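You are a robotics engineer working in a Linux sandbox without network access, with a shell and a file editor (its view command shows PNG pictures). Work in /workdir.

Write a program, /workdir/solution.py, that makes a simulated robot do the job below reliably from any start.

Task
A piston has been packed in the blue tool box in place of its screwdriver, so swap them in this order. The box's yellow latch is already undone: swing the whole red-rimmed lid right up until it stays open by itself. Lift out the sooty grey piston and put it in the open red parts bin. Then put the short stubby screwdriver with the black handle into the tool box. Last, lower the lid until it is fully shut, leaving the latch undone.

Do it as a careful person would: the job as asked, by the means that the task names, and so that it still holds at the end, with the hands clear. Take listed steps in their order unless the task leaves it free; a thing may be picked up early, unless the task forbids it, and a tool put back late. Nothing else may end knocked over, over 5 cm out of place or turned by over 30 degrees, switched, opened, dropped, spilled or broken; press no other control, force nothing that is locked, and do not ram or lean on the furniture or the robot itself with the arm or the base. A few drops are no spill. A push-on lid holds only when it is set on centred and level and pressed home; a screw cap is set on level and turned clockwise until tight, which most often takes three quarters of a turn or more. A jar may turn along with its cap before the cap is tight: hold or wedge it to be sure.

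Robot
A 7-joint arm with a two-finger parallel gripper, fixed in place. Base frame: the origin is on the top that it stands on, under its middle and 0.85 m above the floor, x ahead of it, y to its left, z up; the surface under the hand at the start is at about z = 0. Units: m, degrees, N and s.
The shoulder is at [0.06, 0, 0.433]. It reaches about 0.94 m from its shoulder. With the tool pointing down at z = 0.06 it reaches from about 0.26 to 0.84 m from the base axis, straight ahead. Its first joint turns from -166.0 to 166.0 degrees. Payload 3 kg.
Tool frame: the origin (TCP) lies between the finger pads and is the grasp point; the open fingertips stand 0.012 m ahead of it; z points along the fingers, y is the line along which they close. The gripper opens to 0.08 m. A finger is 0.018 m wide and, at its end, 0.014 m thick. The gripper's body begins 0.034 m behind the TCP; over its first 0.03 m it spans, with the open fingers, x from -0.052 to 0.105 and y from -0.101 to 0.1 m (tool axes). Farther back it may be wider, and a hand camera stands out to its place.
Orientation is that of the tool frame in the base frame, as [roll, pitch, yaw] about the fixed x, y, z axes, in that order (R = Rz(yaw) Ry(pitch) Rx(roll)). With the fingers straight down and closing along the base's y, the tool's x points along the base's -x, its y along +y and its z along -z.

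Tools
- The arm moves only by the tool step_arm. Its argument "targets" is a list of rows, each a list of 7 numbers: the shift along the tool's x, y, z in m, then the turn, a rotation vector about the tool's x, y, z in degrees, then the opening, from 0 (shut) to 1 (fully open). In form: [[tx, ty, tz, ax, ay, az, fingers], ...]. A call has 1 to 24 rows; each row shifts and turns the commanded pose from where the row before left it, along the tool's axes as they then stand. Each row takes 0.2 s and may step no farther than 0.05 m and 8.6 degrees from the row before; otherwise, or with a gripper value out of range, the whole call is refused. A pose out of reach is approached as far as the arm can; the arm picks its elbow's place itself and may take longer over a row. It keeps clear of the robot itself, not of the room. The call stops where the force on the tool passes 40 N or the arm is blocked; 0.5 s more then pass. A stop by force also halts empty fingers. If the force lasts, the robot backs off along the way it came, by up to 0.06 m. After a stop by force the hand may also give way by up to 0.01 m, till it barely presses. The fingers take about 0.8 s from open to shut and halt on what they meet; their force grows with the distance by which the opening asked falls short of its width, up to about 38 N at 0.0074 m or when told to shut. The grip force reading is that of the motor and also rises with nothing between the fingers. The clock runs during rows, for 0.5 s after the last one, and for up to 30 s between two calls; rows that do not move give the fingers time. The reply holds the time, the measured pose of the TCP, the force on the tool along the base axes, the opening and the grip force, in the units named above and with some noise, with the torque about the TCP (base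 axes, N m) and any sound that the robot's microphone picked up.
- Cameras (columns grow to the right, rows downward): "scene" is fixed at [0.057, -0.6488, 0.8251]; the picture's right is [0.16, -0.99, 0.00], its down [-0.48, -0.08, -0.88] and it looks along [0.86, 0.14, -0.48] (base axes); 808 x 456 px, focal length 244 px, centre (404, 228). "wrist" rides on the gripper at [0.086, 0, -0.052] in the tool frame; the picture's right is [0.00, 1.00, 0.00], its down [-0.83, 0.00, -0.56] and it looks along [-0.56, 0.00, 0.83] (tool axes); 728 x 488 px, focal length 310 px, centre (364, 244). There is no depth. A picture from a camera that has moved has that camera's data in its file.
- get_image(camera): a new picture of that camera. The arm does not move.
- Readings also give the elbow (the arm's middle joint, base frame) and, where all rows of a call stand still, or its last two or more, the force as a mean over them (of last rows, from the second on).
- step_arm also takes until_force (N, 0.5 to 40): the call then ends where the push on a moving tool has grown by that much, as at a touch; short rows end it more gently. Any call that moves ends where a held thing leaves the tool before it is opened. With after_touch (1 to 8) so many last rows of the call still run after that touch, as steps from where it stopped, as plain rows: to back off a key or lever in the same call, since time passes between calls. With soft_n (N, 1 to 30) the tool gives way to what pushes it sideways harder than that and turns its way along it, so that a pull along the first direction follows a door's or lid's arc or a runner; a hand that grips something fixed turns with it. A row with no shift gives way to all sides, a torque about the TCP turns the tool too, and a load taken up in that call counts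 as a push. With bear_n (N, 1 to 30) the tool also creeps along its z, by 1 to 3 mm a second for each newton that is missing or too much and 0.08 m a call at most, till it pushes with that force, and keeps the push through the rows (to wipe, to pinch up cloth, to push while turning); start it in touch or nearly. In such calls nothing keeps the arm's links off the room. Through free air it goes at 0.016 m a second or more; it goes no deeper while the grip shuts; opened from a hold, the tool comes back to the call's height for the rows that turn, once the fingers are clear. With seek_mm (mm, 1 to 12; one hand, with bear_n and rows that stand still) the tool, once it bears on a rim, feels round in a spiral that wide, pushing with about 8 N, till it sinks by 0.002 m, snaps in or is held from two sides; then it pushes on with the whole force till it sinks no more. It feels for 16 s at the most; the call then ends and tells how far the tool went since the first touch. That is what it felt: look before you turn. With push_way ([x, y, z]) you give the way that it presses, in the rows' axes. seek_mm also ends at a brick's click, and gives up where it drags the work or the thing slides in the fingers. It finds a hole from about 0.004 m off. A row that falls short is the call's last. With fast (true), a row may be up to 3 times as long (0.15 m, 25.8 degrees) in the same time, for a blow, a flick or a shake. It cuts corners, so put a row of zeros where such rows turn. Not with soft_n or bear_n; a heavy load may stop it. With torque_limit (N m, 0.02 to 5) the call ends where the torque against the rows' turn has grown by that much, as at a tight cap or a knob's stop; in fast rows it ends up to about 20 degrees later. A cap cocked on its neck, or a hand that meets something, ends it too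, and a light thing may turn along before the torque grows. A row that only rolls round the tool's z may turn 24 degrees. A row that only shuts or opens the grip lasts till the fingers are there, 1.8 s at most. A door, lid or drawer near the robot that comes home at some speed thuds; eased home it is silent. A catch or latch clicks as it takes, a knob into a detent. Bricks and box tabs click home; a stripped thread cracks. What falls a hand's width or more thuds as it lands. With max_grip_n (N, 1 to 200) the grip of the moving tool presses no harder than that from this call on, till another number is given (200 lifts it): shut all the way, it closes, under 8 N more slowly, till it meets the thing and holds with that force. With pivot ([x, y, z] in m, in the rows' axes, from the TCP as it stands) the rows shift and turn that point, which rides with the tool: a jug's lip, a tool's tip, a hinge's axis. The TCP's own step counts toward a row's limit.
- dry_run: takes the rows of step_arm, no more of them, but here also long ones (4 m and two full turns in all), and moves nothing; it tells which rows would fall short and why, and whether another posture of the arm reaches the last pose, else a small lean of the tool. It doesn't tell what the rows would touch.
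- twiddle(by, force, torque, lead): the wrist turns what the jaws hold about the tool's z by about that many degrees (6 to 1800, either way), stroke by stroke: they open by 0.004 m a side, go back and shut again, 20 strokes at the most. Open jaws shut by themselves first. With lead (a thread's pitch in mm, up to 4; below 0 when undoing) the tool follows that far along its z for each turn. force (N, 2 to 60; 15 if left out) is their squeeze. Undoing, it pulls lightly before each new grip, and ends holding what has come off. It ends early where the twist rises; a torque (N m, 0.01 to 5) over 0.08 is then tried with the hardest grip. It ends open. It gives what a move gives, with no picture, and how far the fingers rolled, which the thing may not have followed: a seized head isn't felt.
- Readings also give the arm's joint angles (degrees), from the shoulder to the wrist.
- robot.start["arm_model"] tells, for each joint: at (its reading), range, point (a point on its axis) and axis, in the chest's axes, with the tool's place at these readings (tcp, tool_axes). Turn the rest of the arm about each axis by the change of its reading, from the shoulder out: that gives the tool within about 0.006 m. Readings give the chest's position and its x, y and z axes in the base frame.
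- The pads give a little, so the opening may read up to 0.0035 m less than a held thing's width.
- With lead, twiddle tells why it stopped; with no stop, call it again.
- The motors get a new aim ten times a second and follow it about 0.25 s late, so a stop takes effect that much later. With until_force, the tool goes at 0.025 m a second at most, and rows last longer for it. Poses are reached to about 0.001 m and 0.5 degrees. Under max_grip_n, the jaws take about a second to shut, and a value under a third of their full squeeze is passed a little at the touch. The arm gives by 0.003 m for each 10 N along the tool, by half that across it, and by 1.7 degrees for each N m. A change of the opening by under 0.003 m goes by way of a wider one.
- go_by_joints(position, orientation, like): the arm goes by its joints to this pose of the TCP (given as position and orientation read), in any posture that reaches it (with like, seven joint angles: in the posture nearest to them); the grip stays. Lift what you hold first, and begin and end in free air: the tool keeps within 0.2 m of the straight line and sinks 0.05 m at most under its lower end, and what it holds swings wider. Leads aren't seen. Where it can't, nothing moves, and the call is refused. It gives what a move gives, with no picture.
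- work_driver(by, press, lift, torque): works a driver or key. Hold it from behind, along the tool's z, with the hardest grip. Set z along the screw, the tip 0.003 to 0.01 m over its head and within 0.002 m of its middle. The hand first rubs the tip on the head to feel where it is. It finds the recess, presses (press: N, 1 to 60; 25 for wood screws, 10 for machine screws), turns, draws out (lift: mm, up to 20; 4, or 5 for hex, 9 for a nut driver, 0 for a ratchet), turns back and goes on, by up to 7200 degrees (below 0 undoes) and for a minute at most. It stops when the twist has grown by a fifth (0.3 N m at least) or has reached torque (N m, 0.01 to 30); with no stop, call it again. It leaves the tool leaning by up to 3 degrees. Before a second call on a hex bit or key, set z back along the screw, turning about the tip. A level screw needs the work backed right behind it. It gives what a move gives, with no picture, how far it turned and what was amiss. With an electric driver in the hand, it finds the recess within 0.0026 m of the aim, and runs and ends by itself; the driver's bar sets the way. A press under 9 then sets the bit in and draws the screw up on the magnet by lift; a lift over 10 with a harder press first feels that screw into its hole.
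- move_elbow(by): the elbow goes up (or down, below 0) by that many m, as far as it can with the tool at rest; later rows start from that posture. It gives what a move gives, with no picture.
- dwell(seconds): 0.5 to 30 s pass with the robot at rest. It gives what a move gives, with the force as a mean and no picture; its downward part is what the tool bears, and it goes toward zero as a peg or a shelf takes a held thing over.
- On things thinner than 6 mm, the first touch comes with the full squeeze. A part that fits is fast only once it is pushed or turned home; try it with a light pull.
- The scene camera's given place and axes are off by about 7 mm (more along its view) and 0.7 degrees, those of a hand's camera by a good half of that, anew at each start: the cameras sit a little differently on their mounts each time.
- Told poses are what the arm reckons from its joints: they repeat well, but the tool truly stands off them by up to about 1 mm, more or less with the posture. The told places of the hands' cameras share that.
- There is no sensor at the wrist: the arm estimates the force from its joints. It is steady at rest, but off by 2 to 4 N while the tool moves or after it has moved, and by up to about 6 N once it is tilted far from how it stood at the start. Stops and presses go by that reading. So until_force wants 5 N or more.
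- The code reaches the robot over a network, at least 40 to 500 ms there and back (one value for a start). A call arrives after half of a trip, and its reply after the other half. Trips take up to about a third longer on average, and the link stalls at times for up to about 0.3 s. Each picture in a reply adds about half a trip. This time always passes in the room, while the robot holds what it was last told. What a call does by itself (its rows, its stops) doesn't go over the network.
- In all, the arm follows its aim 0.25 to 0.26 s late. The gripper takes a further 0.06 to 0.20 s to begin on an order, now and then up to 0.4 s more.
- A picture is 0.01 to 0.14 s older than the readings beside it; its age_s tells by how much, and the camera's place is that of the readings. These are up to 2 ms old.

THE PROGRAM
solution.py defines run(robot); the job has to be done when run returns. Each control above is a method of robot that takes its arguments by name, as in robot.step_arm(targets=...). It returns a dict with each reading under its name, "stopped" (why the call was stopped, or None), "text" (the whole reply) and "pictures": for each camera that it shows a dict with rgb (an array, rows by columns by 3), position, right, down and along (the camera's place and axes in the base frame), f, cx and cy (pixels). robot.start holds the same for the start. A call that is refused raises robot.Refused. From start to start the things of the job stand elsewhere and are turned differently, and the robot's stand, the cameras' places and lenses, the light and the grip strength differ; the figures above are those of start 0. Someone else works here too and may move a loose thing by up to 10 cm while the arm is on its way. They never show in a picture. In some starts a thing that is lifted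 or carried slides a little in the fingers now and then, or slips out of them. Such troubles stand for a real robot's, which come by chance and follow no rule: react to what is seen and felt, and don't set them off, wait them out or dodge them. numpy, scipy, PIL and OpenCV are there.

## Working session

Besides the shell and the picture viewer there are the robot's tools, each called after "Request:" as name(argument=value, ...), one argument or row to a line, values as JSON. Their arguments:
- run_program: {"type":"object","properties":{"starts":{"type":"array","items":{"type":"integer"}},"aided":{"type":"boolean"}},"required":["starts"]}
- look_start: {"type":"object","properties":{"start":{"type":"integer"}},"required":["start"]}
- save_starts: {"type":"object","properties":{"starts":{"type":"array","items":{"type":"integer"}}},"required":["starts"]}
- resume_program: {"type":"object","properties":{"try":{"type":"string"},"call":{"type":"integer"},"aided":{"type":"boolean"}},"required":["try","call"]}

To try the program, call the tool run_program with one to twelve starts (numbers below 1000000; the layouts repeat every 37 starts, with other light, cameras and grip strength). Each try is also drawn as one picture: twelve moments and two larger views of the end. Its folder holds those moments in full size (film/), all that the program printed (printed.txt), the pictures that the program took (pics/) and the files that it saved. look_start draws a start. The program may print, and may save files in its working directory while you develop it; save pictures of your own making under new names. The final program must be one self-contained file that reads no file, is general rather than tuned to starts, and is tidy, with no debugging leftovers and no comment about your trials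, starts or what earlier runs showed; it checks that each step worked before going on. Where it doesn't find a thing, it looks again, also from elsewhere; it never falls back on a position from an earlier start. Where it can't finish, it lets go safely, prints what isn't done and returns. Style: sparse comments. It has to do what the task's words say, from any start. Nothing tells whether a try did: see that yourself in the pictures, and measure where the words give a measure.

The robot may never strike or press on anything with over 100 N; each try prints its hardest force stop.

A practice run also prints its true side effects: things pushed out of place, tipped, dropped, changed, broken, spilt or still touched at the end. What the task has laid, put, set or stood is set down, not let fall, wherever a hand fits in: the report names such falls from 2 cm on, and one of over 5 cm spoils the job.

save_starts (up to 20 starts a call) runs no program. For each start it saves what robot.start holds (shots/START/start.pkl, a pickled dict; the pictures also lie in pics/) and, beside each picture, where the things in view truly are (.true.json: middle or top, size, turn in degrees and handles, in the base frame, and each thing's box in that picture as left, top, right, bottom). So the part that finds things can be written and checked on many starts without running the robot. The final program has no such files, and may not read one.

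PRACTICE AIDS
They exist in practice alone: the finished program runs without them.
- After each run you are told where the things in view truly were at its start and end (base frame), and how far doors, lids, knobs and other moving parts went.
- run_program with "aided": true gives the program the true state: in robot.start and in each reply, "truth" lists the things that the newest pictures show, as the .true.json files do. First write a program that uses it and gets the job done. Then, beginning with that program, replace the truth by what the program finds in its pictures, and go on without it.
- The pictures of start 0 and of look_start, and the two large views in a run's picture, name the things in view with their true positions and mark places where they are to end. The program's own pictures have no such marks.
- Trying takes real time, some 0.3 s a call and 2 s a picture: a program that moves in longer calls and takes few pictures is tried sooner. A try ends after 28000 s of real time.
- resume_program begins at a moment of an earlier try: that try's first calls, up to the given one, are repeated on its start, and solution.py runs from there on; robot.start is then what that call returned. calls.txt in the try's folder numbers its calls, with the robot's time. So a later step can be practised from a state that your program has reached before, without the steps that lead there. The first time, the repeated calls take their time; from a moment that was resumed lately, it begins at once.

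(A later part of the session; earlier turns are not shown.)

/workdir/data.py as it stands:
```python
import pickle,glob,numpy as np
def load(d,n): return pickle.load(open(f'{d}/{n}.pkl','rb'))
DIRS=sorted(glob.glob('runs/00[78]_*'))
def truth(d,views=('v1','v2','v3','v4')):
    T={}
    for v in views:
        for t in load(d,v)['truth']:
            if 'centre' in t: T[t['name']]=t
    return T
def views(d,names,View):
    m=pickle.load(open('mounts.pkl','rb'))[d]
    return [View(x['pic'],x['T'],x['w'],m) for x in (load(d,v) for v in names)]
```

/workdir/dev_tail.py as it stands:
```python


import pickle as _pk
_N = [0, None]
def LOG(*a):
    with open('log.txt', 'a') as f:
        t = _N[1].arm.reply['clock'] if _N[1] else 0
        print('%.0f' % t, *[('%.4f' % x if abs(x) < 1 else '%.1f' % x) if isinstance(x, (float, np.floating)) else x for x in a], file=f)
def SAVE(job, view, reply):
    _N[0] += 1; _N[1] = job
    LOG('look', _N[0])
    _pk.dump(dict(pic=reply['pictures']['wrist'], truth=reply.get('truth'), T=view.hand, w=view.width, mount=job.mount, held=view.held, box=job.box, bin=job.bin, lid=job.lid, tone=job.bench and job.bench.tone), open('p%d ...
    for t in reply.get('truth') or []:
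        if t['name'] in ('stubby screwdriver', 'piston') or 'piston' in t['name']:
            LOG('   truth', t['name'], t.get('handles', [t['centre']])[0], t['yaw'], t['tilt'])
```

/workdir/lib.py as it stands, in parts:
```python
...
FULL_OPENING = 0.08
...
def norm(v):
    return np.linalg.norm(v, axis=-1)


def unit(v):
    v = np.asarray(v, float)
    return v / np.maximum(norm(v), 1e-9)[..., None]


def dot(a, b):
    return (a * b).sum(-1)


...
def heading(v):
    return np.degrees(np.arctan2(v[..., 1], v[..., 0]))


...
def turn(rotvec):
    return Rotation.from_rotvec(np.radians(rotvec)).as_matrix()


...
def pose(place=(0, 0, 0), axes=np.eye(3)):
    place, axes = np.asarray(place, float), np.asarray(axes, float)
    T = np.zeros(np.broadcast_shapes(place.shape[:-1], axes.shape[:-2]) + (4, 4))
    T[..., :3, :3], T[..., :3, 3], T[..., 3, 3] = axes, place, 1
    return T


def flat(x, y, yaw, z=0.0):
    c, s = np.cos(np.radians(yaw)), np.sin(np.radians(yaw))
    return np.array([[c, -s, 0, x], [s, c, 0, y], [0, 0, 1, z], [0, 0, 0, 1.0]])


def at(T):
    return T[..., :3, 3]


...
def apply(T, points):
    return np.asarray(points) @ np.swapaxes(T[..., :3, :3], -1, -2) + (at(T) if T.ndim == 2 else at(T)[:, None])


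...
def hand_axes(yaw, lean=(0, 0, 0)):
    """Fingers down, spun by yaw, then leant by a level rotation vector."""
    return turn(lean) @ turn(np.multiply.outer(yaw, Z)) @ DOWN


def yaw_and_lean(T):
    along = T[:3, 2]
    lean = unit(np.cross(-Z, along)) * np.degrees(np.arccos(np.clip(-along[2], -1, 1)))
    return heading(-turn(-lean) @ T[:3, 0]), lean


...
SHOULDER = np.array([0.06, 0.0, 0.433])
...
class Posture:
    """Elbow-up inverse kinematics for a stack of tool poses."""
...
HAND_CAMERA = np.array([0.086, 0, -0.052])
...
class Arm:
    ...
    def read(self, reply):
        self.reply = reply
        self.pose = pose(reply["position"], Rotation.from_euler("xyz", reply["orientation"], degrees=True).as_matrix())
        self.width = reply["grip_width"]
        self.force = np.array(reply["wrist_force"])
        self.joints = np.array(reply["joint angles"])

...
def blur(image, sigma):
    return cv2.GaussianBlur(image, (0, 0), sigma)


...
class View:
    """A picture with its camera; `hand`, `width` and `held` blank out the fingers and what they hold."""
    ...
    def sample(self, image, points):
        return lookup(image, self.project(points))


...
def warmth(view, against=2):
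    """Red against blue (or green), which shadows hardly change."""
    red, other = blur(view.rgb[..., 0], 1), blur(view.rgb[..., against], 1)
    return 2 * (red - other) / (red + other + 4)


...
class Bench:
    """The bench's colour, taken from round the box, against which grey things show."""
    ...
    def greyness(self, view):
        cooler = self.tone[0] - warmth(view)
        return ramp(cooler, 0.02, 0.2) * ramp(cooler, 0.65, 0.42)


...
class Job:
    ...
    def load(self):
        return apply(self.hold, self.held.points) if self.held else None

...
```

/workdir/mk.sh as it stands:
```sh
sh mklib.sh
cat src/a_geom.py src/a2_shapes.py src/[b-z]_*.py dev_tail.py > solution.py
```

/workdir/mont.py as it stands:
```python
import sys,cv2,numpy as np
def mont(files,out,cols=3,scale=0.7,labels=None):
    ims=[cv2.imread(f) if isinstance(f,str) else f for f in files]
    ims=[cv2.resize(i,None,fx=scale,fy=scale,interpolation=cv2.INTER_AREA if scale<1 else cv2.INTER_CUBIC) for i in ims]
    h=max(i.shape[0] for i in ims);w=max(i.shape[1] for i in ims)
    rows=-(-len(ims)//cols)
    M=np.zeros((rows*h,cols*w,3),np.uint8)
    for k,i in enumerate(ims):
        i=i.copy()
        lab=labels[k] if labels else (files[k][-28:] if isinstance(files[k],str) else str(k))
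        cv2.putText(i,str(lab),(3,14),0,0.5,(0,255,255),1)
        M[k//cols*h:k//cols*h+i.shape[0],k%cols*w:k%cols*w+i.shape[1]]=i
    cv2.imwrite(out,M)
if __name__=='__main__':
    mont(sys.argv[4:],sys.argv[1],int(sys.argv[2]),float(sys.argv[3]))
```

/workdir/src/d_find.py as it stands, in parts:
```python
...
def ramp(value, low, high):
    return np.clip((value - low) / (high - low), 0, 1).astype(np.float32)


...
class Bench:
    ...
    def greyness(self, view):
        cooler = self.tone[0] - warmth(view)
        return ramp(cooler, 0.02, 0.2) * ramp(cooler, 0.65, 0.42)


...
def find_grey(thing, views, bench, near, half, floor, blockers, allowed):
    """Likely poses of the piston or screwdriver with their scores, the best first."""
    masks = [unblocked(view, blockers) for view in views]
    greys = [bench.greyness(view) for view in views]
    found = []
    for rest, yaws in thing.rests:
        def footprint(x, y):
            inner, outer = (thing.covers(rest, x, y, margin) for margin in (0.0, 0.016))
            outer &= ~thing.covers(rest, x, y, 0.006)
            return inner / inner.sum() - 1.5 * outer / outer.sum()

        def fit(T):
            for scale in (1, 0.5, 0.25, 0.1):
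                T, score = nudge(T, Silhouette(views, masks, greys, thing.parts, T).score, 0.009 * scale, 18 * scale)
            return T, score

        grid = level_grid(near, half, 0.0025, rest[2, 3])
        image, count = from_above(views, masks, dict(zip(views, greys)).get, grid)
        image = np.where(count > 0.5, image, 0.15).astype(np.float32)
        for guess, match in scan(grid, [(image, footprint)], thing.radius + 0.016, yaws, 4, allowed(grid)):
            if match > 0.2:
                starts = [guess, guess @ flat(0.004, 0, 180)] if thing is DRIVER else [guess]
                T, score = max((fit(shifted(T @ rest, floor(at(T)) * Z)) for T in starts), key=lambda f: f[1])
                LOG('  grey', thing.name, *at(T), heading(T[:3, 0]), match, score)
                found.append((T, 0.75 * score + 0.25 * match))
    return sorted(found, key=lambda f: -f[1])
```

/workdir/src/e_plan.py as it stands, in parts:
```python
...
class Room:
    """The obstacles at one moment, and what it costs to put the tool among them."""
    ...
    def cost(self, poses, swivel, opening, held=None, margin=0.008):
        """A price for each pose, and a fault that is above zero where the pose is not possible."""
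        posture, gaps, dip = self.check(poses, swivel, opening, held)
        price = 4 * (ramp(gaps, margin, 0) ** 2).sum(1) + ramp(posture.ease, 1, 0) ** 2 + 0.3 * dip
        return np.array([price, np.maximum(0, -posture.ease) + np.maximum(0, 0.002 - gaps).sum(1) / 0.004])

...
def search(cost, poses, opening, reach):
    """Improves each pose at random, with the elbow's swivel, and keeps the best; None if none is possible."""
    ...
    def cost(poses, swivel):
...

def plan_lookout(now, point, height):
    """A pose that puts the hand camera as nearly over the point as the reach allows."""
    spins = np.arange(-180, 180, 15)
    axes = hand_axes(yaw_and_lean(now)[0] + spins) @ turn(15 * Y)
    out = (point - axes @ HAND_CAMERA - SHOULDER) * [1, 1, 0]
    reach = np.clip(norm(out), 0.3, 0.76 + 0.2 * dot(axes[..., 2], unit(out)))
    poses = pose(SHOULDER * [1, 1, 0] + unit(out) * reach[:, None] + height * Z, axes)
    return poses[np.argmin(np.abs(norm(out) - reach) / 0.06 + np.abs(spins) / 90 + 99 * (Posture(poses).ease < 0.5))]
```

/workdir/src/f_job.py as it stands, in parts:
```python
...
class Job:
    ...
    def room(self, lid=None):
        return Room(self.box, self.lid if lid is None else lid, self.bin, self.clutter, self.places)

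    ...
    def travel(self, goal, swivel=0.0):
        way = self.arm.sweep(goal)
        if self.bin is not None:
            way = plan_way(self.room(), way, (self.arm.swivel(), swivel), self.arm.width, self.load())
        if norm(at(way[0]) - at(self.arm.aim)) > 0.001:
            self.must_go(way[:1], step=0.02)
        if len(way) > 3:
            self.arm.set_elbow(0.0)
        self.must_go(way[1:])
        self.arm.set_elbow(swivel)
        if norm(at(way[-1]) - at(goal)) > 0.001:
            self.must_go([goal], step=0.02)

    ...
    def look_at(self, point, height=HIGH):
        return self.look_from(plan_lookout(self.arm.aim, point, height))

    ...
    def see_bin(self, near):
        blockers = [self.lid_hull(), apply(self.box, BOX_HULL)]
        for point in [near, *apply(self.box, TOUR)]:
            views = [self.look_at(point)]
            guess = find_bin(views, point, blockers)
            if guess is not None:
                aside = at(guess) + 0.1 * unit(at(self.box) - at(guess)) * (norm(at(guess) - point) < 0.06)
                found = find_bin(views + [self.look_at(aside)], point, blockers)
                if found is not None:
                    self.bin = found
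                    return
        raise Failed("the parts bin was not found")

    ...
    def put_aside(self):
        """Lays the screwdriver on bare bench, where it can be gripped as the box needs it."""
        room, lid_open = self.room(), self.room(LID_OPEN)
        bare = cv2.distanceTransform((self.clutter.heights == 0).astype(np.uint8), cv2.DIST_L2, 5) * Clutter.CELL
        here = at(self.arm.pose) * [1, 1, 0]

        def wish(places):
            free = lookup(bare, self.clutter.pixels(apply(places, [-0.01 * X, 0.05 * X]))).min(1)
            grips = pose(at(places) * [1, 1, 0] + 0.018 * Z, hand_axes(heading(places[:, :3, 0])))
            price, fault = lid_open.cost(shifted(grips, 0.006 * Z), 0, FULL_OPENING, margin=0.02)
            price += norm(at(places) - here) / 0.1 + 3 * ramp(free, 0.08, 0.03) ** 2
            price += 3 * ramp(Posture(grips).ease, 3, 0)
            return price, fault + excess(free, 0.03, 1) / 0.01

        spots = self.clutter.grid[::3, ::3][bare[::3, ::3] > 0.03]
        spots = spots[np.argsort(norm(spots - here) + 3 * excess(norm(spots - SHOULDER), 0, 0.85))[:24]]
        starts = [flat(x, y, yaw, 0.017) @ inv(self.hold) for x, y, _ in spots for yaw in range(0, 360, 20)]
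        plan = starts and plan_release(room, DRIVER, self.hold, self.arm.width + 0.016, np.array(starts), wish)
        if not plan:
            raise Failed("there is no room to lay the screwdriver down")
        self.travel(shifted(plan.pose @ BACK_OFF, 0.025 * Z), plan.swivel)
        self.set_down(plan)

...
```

```bash
cd /workdir && cut -c1-220 runs/011_start3/log.txt; cat runs/011_start3/printed.txt
```

```text
0 guess 0.5360 -0.0230 0.0000 0.7825
0 elbow 14.0 0.0000 0.0000
5 look 1
5    truth stubby screwdriver [0.808, -0.092, 0.016] 113.0 0
5 shut 0.7349 0.7382
9 elbow 9.0 0.0000 0.0000
9 look 2
9    truth stubby screwdriver [0.808, -0.092, 0.016] 113.0 0
13 look 3
13    truth stubby screwdriver [0.808, -0.092, 0.016] 113.0 0
15 look 4
15    truth stubby screwdriver [0.808, -0.092, 0.016] 113.0 0
15 mount 559
15 shut 0.8556 0.7819
15 bin 0.4924 0.7198 0.7173 0.8216 0.8190
22 elbow 12.0 0.0000 1.0
22 look 5
22    truth stubby screwdriver [0.808, -0.092, 0.016] 113.0 0
22 bin 0.4458 0.1346 0.1969 0.2846 0.1032
26 look 6
26    truth stubby screwdriver [0.808, -0.092, 0.016] 113.0 0
26 bin 0.4248 0.6818 0.5307 0.7889 0.6106
30 look 7
30    truth stubby screwdriver [0.808, -0.092, 0.016] 113.0 0
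30 bin 0.4896 0.6459 0.6358 0.8391 0.8386
30   grey screwdriver 0.8080 -0.0950 0.0165 116.1 0.6696 0.8293
30   grey screwdriver 0.2738 0.1528 0.0165 140.2 0.4861 0.6198
30   grey screwdriver 0.2938 0.3987 0.0165 131.5 0.4691 0.5862
30   grey screwdriver 0.4033 0.1637 0.0165 -18.3 0.4371 0.4901
30   way 3.3 0.3300
36 look 8
36    truth stubby screwdriver [0.808, -0.092, 0.016] 113.0 0
36   grey screwdriver 0.8062 -0.0944 0.0165 112.7 0.6610 0.8610
36   grey screwdriver 0.6901 0.1728 0.0205 -177.6 0.5512 0.4601
36   grey screwdriver 0.7361 0.1682 0.0205 7.8 0.5402 0.4476
36   grey screwdriver 0.9083 -0.1613 0.0165 12.8 0.4623 0.5389
36   way 2.9 0.3300
38 look 9
38    truth stubby screwdriver [0.808, -0.092, 0.016] 113.0 0
38   grey screwdriver 0.8064 -0.0939 0.0165 113.3 0.6795 0.8763
38   grey screwdriver 0.8654 -0.1563 0.0165 13.4 0.3681 0.5767
38   grey screwdriver 0.8129 -0.1765 0.0165 117.3 0.2410 0.3509
38   grey screwdriver 0.7964 -0.0735 0.0165 -56.7 0.2010 0.4971
38   search 1.9 0.0000 0.0000 0.8068 -0.0938 0.0167 115.0 -0.2350 1.4
38   way 2.7 0.3000
44 look 10
44    truth stubby screwdriver [0.808, -0.092, 0.016] 113.0 0
44 shut 0.8612 0.7876
44 box 0.5499 -0.0031 0.0000 -0.2000 0.0000
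44   way 2.9 0.3000
63   way 3.0 0.3000
64 elbow -6.0 0.0000 0.0000
66 look 11
66    truth sooty piston [0.548, -0.007, 0.028] -1.0 0
66    truth stubby screwdriver [0.808, -0.092, 0.016] 113.0 0
66 shut 0.3667 0.3064
66 open 1.1 0.9356
66 box 0.5442 -0.0036 0.0000 -1.0 100.0
66   way 3.1 0.3300
69 look 12
69    truth sooty piston [0.548, -0.007, 0.028] -1.0 0
69    truth stubby screwdriver [0.808, -0.092, 0.016] 113.0 0
69   grey piston 0.5477 -0.0118 0.0275 10.2 0.9574 0.9432
69   grey piston 0.4069 0.3073 0.0235 -1.8 0.5230 0.6735
69   grey piston 0.2753 0.1518 0.0235 -17.7 0.2786 0.6138
69   grey piston 0.2850 0.1514 0.0235 0.3000 0.2026 0.6214
69   grey piston 0.5470 -0.0100 0.0240 100.2 0.7756 0.7912
69   grey piston 0.4072 0.3053 0.0200 106.8 0.5482 0.5125
69   grey piston 0.2628 0.1561 0.0200 107.7 0.5335 0.7152
69   grey piston 0.2888 0.1557 0.0200 112.8 0.3023 0.5517
69   way 52.4 0.3300
73 look 13
73    truth sooty piston [0.548, -0.007, 0.028] -1.0 0
73    truth stubby screwdriver [0.808, -0.092, 0.016] 113.0 0
73   grey piston 0.5474 -0.0110 0.0275 -15.3 0.9529 0.9516
73   grey piston 0.5468 -0.0082 0.0240 95.4 0.7920 0.7753
73   search 0.3533 0.0000 0.0000 0.7477 0.2467 0.0462 171.4 -5.8 -12.5
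73   search 0.1835 0.0000 10.7 0.5474 -0.0111 0.0426 88.7 -0.3410 0.0275
73   way 52.2 0.2750
83 elbow -1.0 10.7 10.0
85 look 14
85    truth sooty piston [0.548, -0.007, 0.028] -1.0 0
85    truth stubby screwdriver [0.808, -0.092, 0.016] 113.0 0
85   grey piston 0.5466 -0.0123 0.0275 -9.3 0.7199 0.7785
85   grey piston 0.5483 -0.0130 0.0240 99.3 0.7073 0.7637
85 pick piston -0.0007 -0.0012 0.0000 0.0000 0.5466 -0.0123 0.0275 -9.3
94 lowered -0.0006 0.0008 0.0000 0.5000 0.1000 2.9
96 gripped 0.0397 0.0007 -0.0000 0.0151 0.0052 0.0000 -1.0000 0.9000 0.2000 2.8
98   search 0.3308 0.0000 -0.0000 0.6892 0.2361 0.0459 1.3 -0.5209 13.6
98   way 2.9 0.2250
105 elbow 15.0 0.0000 0.0000
110 elbow -6.0 -0.0000 0.0000
111 look 15
111    truth sooty piston [0.694, 0.237, 0.168] -88.0 13
111    truth stubby screwdriver [0.808, -0.092, 0.016] 113.0 0
111 put 0.7989 0.0018 -0.0013 0.0000 0.7467
119 lowered 0.0000 0.0004 0.0012 -0.1000 0.7000 4.7
122   way 2.5 0.3300
127 look 16
127    truth sooty piston [0.685, 0.234, 0.028] -87.0 0
127    truth stubby screwdriver [0.808, -0.092, 0.016] 113.0 0
127   grey piston 0.6849 0.2315 0.0275 28.8 0.8926 0.8559
127   grey piston 0.8779 0.4397 0.0235 24.3 0.5023 0.6941
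127   grey piston 0.7284 0.4633 0.0235 12.3 0.3115 0.3238
127   grey piston 0.7994 -0.0711 0.0235 1.5 0.3037 0.6898
127   grey piston 0.6849 0.2313 0.0240 115.8 0.6357 0.6812
127   grey piston 0.8786 0.4422 0.0200 52.2 0.5292 0.6823
127   grey piston 0.7974 -0.0732 0.0200 94.5 0.3638 0.6493
127   grey piston 0.7403 0.4564 0.0200 -26.7 0.2514 0.3918
127   way 2.9 0.3300
130 look 17
130    truth sooty piston [0.685, 0.234, 0.028] -87.0 0
130    truth stubby screwdriver [0.808, -0.092, 0.016] 113.0 0
130   grey piston 0.6851 0.2324 0.0275 -0.3000 0.9473 0.8851
130   grey piston 0.6836 0.2341 0.0240 99.6 0.6962 0.7080
130   search 1.9 0.0000 0.0000 0.8068 -0.0938 0.0167 115.0 -0.2350 1.4
130   way 2.3 0.2400
138 elbow 12.0 0.0000 1.0
139 look 18
139    truth sooty piston [0.685, 0.234, 0.028] -87.0 0
139    truth stubby screwdriver [0.808, -0.092, 0.016] 113.0 0
139   grey screwdriver 0.8067 -0.0954 0.0165 110.3 0.6573 0.8525
139   grey screwdriver 0.7736 -0.1957 0.0165 13.0 0.2998 0.4825
139   grey screwdriver 0.8078 -0.1830 0.0165 17.3 0.2631 0.3255
139   grey screwdriver 0.7345 -0.2094 0.0165 110.8 0.2176 0.4048
139 pick screwdriver 0.0003 -0.0015 0.0000 3.0 0.8067 -0.0954 0.0165 110.3
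149 lowered 0.0002 -0.0001 -0.0005 -0.5000 1.8 3.3
151 gripped 0.0356 -0.0003 0.0000 -0.0001 -1.0000 -0.0000 0.0067 -0.5000 1.4 3.3
153   search 0.1495 0.0000 0.0000 0.5416 -0.0255 0.0218 86.4 -9.3 1.7
153   way 1.8 0.1596
162 elbow -6.0 0.0000 0.0000
162 look 19
162    truth stubby screwdriver [0.543, -0.02, 0.158] 83.0 10
162 put 0.7656 -0.0003 0.0003 0.0000 0.2133
170 lowered 0.0008 0.0001 0.0015 -2.0 0.9000 6.2
173   way 30.6 0.3300
179 look 20
179    truth stubby screwdriver [0.542, -0.024, 0.02] 83.0 0
179   grey screwdriver 0.5412 -0.0313 0.0205 83.0 0.7198 0.7708
179   grey screwdriver 0.2610 0.1525 0.0165 121.6 0.5080 0.6063
179   grey screwdriver 0.6766 -0.1541 0.0165 11.1 0.4303 0.5882
179   grey screwdriver 0.6083 -0.1506 0.0165 173.7 0.4052 0.5613
179   way 3.5 0.3300
183 look 21
183    truth stubby screwdriver [0.542, -0.024, 0.02] 83.0 0
183   grey screwdriver 0.5436 -0.0307 0.0205 86.4 0.7430 0.8009
183   grey screwdriver 0.5430 -0.0079 0.0205 -100.3 0.2782 0.5050
183   way 3.4 0.3000
186 look 22
186    truth stubby screwdriver [0.542, -0.024, 0.02] 83.0 0
186 shut 0.3720 0.3090
186 open 1.1 0.9342
186 box 0.5444 -0.0031 0.0000 -1.1 100.0
186   way 3.3 0.3250
192 elbow 5.0 0.0000 1.0
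211   way 2.9 0.3000
216 look 23
216    truth sooty piston [0.685, 0.234, 0.028] -87.0 0
216    truth stubby screwdriver [0.539, -0.026, 0.02] 82.0 0
216 shut 0.8102 0.7893
216 box 0.5443 -0.0060 0.0000 -1.2 0.0000
```

View /workdir/runs/011_start3/film.png

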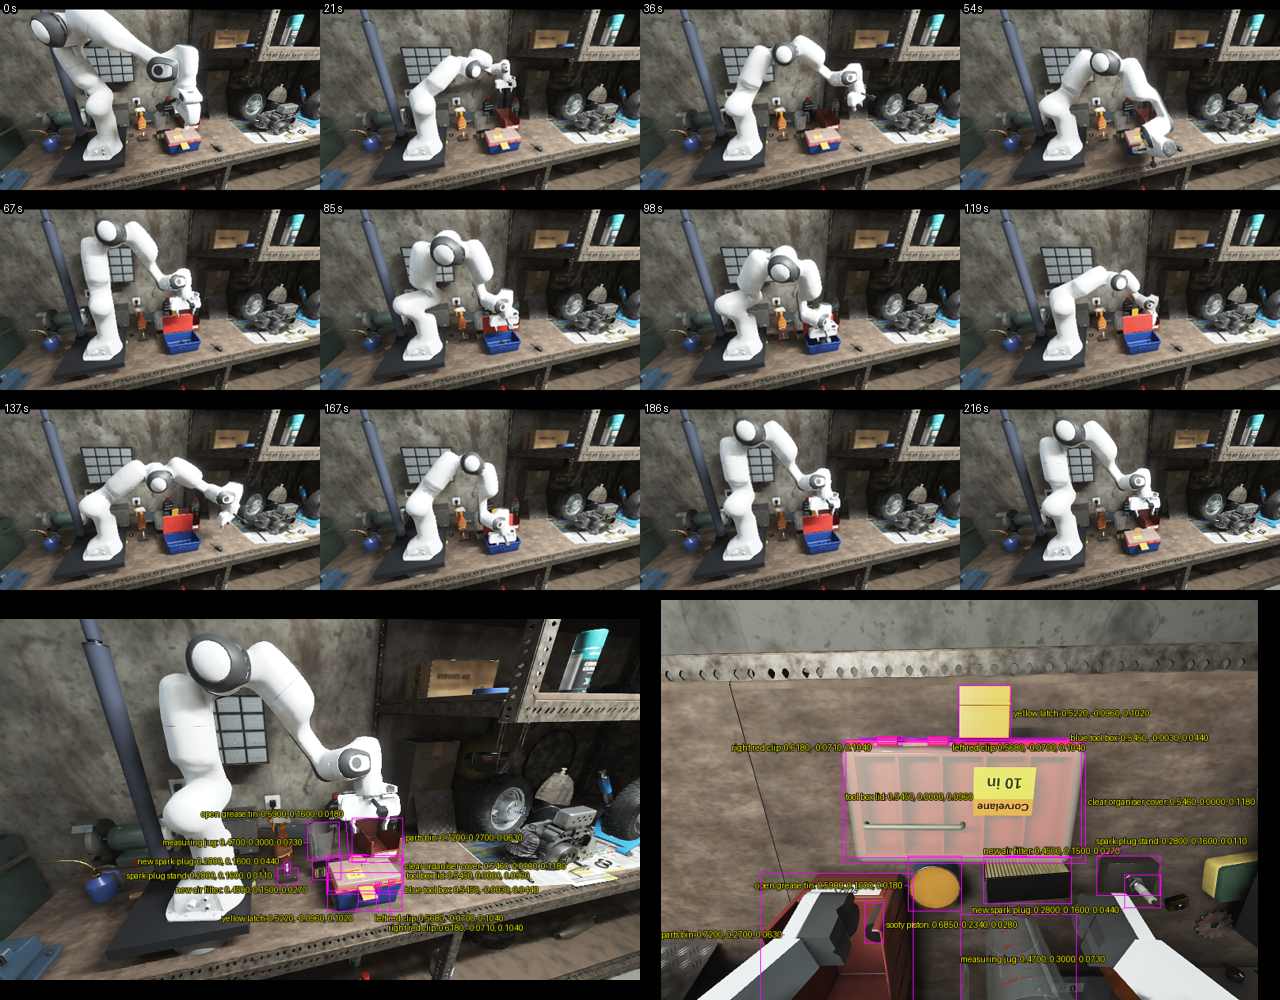

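```bash
cd /workdir
cat > sh.py <<'F'
import sys,pickle
from lib import *
from mont import mont
def getview(d,n):
    x=pickle.load(open(f'{d}/p{n}.pkl','rb'));v=View(x['pic'],x['T'],x['w'],x['mount'],x['held'])
    b=Bench.__new__(Bench);b.tone=x['tone'];return x,v,b
if __name__=='__main__':
    import glob
    d=glob.glob('runs/'+sys.argv[1])[-1];ims=[];lab=[]
    for n in sys.argv[2:]:
        x,v,b=getview(d,n.rstrip('g'))
        im=x['pic']['rgb'][:,:,::-1].copy()
        if n[-1]=='g': im=np.dstack([b.greyness(v)*255]*2+[255-v.clear*255+v.clear*b.greyness(v)*255]).astype(np.uint8)
        ims.append(im);lab.append(n)
    mont(ims,'v/m1.png',min(3,len(ims)),.6,lab)
F
python sh.py 011_start3 5 14 14g 18 21 21g
```

```text
(no output)
```

View /workdir/v/m1.png

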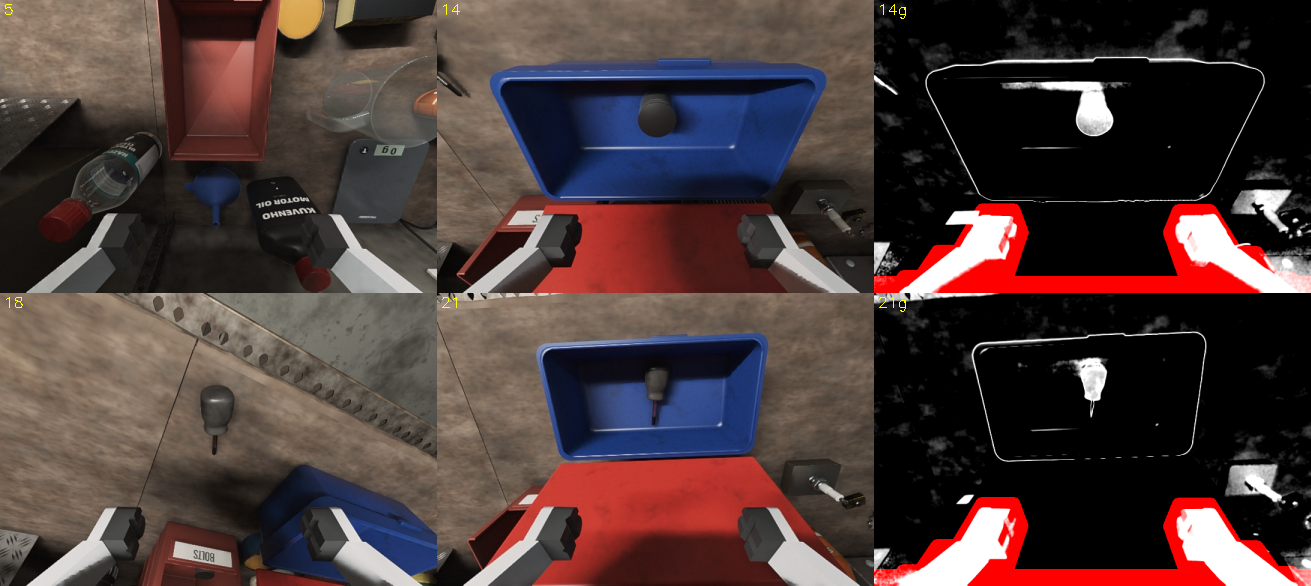

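```bash
cd /workdir && python - <<'F'
from sh import *
x,v,b=getview('runs/011_start3',14);print(b.tone,v.focal)
B=blur(v.rgb,1.5)
for r in range(125,235,10): print(r,B[r,368].round(),B[r,300].round(),warmth(v)[r,[368,300]].round(2))
x,v,b=getview('runs/011_start3',21)
B=blur(v.rgb,.7)
for r in range(105,225,12): print(r,B[r,363].round(),B[r,330].round(),warmth(v)[r,[363,330]].round(2))
from data import *
for d in DIRS:
    v,=views(d,['v6'],View);T=truth(d);c=np.array(T['blue tool box']['centre']);G=flat(*c[:2],T['blue tool box']['yaw'])
    print(d[-2:],*[v.sample(blur(v.rgb,2),apply(G,[p]))[0].round().astype(int) for p in ((0,-.006,.051),(0,-.026,.025),(.04,-.035,.004),(.05,0,.004),(.05,.06,.05))])
F
```

```text
[np.float32(0.2978717), np.float32(0.15303588)] 310.5
125 [ 54.  82. 147.] [ 61.  86. 147.] [-0.97 -0.92]
135 [13. 14. 24.] [20. 18. 36.] [-0.42 -0.43]
145 [9. 7. 8.] [15.  9. 17.] [ 0.07 -0.15]
155 [22. 23. 24.] [16. 16. 30.] [-0.07 -0.53]
165 [68. 69. 68.] [ 39.  60. 117.] [ 0.   -0.98]
175 [66. 65. 63.] [ 43.  66. 127.] [ 0.05 -0.96]
185 [53. 52. 50.] [ 44.  68. 134.] [ 0.07 -1.  ]
195 [44. 42. 40.] [ 43.  67. 130.] [ 0.09 -0.99]
205 [39. 36. 34.] [ 44.  68. 134.] [ 0.13 -0.99]
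215 [35. 32. 30.] [ 42.  67. 132.] [ 0.15 -1.01]
225 [32. 30. 32.] [ 40.  66. 132.] [ 0.07 -1.03]
105 [ 8.  7. 14.] [10. 11. 27.] [-0.5  -0.85]
117 [9. 7. 9.] [13. 10. 19.] [-0.03 -0.31]
129 [57. 53. 50.] [12. 10. 19.] [ 0.11 -0.39]
141 [79. 73. 69.] [14. 14. 26.] [ 0.12 -0.51]
153 [72. 67. 63.] [ 50.  72. 130.] [ 0.13 -0.87]
165 [59. 53. 52.] [ 58.  80. 138.] [ 0.11 -0.79]
177 [72. 65. 64.] [ 61.  85. 147.] [ 0.12 -0.81]
189 [84. 40. 53.] [ 60.  84. 146.] [ 0.39 -0.81]
201 [65. 42. 72.] [ 60.  85. 146.] [-0.11 -0.82]
213 [15. 20. 34.] [ 59.  83. 145.] [-0.67 -0.83]
37 [41 41 40] [46 50 53] [16 11 19] [ 44  74 152] [ 29  58 128]
39 [42 38 34] [23 23 22] [20 13 22] [ 44  66 117] [ 31  53 101]
67 [41 38 34] [38 38 38] [16 12 17] [ 43  64 118] [ 29  51 103]
38 [49 44 41] [55 55 53] [21 14 22] [ 52  78 146] [ 36  62 124]
49 [45 42 39] [37 38 38] [21 17 31] [ 47  74 141] [ 32  59 117]
50 [43 39 36] [42 42 41] [18 13 20] [ 46  68 127] [ 31  55 108]
51 [52 49 44] [49 50 49] [24 16 24] [ 58  91 167] [ 39  70 139]
53 [42 42 41] [53 56 60] [18 13 22] [ 48  76 151] [ 30  57 123]
61 [40 37 34] [12 12 12] [43 52 86] [ 42  62 115] [ 27  50 101]
64 [48 46 43] [35 36 36] [20 12 20] [ 52  80 150] [ 36  64 134]
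65 [52 48 43] [70 71 67] [22 15 23] [ 60  92 166] [ 41  71 138]
66 [46 41 40] [59 58 58] [20 14 20] [ 50  73 139] [ 35  59 120]
70 [48 45 41] [29 29 29] [21 14 23] [ 51  79 145] [ 34  61 122]
71 [51 46 42] [55 53 52] [21 13 20] [ 54  79 145] [ 37  64 127]
73 [51 47 44] [24 25 26] [28 23 41] [ 53  81 152] [ 34  61 125]
```

```bash
cd /workdir && python - <<'F'
p='/workdir/src/d_find.py';s=open(p).read()
s=s.replace('''        return ramp(cooler, 0.02, 0.2) * ramp(cooler, 0.65, 0.42)
''','''        purple = warmth(view, 1) - warmth(view) / 2
        return ramp(cooler, 0.02, 0.18) * ramp(cooler, 0.65, 0.42) * ramp(purple, 0.28, 0.14)
''')
s=s.replace("                LOG('  grey', thing.name, *at(T), heading(T[:3, 0]), match, score)\n","")
s=s.replace('''    return sorted(found, key=lambda f: -f[1])
''','''    LOG('  grey', thing.name, *[v for T, s in sorted(found, key=lambda f: -f[1])[:3] for v in (*at(T), heading(T[:3, 0]), '%.2f |' % s)])
    return sorted(found, key=lambda f: -f[1])
''')
open(p,'w').write(s)
p='/workdir/src/e_plan.py';s=open(p).read()
a=s.index("def plan_lookout")
s=s[:a]+'''def plan_lookout(room, now, point, height):
    """A pose that puts the hand camera as nearly over the point as reach and obstacles allow."""
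    spins, rises = np.array(list(itertools.product(range(-180, 180, 15), (0, 0.03, 0.06, 0.1)))).T
    axes = hand_axes(yaw_and_lean(now)[0] + spins) @ turn(21 * Y)
    out = (point - axes @ HAND_CAMERA - SHOULDER) * [1, 1, 0]
    reach = np.clip(norm(out), 0.3, 0.76 + 0.2 * dot(axes[..., 2], unit(out)))
    poses = pose(SHOULDER * [1, 1, 0] + unit(out) * reach[:, None] + np.outer(height + rises, Z), axes)
    total = np.abs(norm(out) - reach) / 0.06 + np.abs(spins) / 90 + rises / 0.05 + 99 * (Posture(poses).ease < 0.5)
    if room:
        total += [1, 15] @ room.cost(poses, 0, FULL_OPENING, margin=0.04)
    return poses[total.argmin()]


'''
open(p,'w').write(s)
p='/workdir/src/f_job.py';s=open(p).read()
s=s.replace("plan_lookout(self.arm.aim, point, height)","plan_lookout(self.room(), self.arm.aim, point, height)")
s=s.replace('''        return Room(self.box, self.lid if''','''        if self.bin is not None:
            return Room(self.box, self.lid if''')
s=s.replace("views = [self.look_at(point)]","views = [self.look_at(point, 0.38)]").replace("[self.look_at(aside)]","[self.look_at(aside, 0.36)]")
open(p,'w').write(s)
p='/workdir/dev_tail.py';s=open(p).read()
s=s.replace("LOG('look', _N[0])","LOG('look', _N[0], *at(view.hand), yaw_and_lean(view.hand)[0])")
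open(p,'w').write(s)
F
sh mk.sh
cat > sm.py <<'F'
import sys,glob,re,numpy as np
for d in sorted(sum([glob.glob('runs/'+a+'*') for a in sys.argv[1:]],[]),key=lambda d:(d[:8],int(d.split('start')[1]))):
    L=[l.split() for l in open(d+'/log.txt')];out=[];tr={};n=0;last=None;low=1;second=0
    for l in L:
        if len(l)<2: continue
        k=l[1]
        if k=='look': tr={};n=l[2]
        if k=='truth':
            s=' '.join(l);tr[l[3]]=np.array(eval(re.search(r'\[.*\]',s).group())+[float(l[-2])])
        if k=='search': last=l
        if k=='grey':
            sc=[float(l[i-1]) for i,x in enumerate(l) if x=='|']
            if not sc or sc[0]<.75: out.append('%s?%s@%s'%(l[2][0],sc[:1],n))
        if k=='way' and float(l[2])>12: out.append('way%s@%s'%(l[2],n))
        if k=='pick':
            v=np.array(l[3:],float);t=tr.get(l[2])
            out.append('pick-%s@%s'%(l[2][0],n)+('(moved %.0f %.0f°)'%(np.hypot(*v[:2])*1000,v[3]) if np.hypot(*v[:2])>.004 or v[3]>5 else '')+('' if t is None else '[%.1f %.1f %.0f]'%(*(v[4:6]-t[:2])*1000,((v[7]-t[3]+180)%360-180)*(l[2][0]=='s'))))
        if k=='lowered':
            v=np.array(l[2:],float)
            if np.linalg.norm(v[:3])>.0025: out.append('short(%.0f %.0f %.0f F%.0f %.0f %.0f)'%(*v[:3]*1000,*v[3:]))
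        if k=='gripped': out.append('w%.1f'%(float(l[2])*1000))
        if k=='put': out.append('put%s(%.0f %.0f %.1f)'%(l[2][1:4],float(l[3])*1000,float(l[4])*1000,float(l[6])))
        if k=='STOP': out.append('STOP@%s:'%l[0]+' '.join(l[2:])[:70])
        if k=='SETBACK': out.append('SETBACK:'+' '.join(l[2:6]))
        if k.isupper() and k not in('STOP','SETBACK') and len(k)>3: out.append(' '.join(l[1:]))
        if k=='elbow' and l[2]=='refused': out.append('elbowrefused')
    print(d[5:],' '.join(out),open(d+'/printed.txt').read()[-400:].strip())
F
sed -i 's/        self.travel(shifted(plan.pose @ BACK_OFF, 0.025 \* Z), plan.swivel)/        LOG("ASIDE")\n&/' src/f_job.py; sh mk.sh
```

```text
(no output)
```

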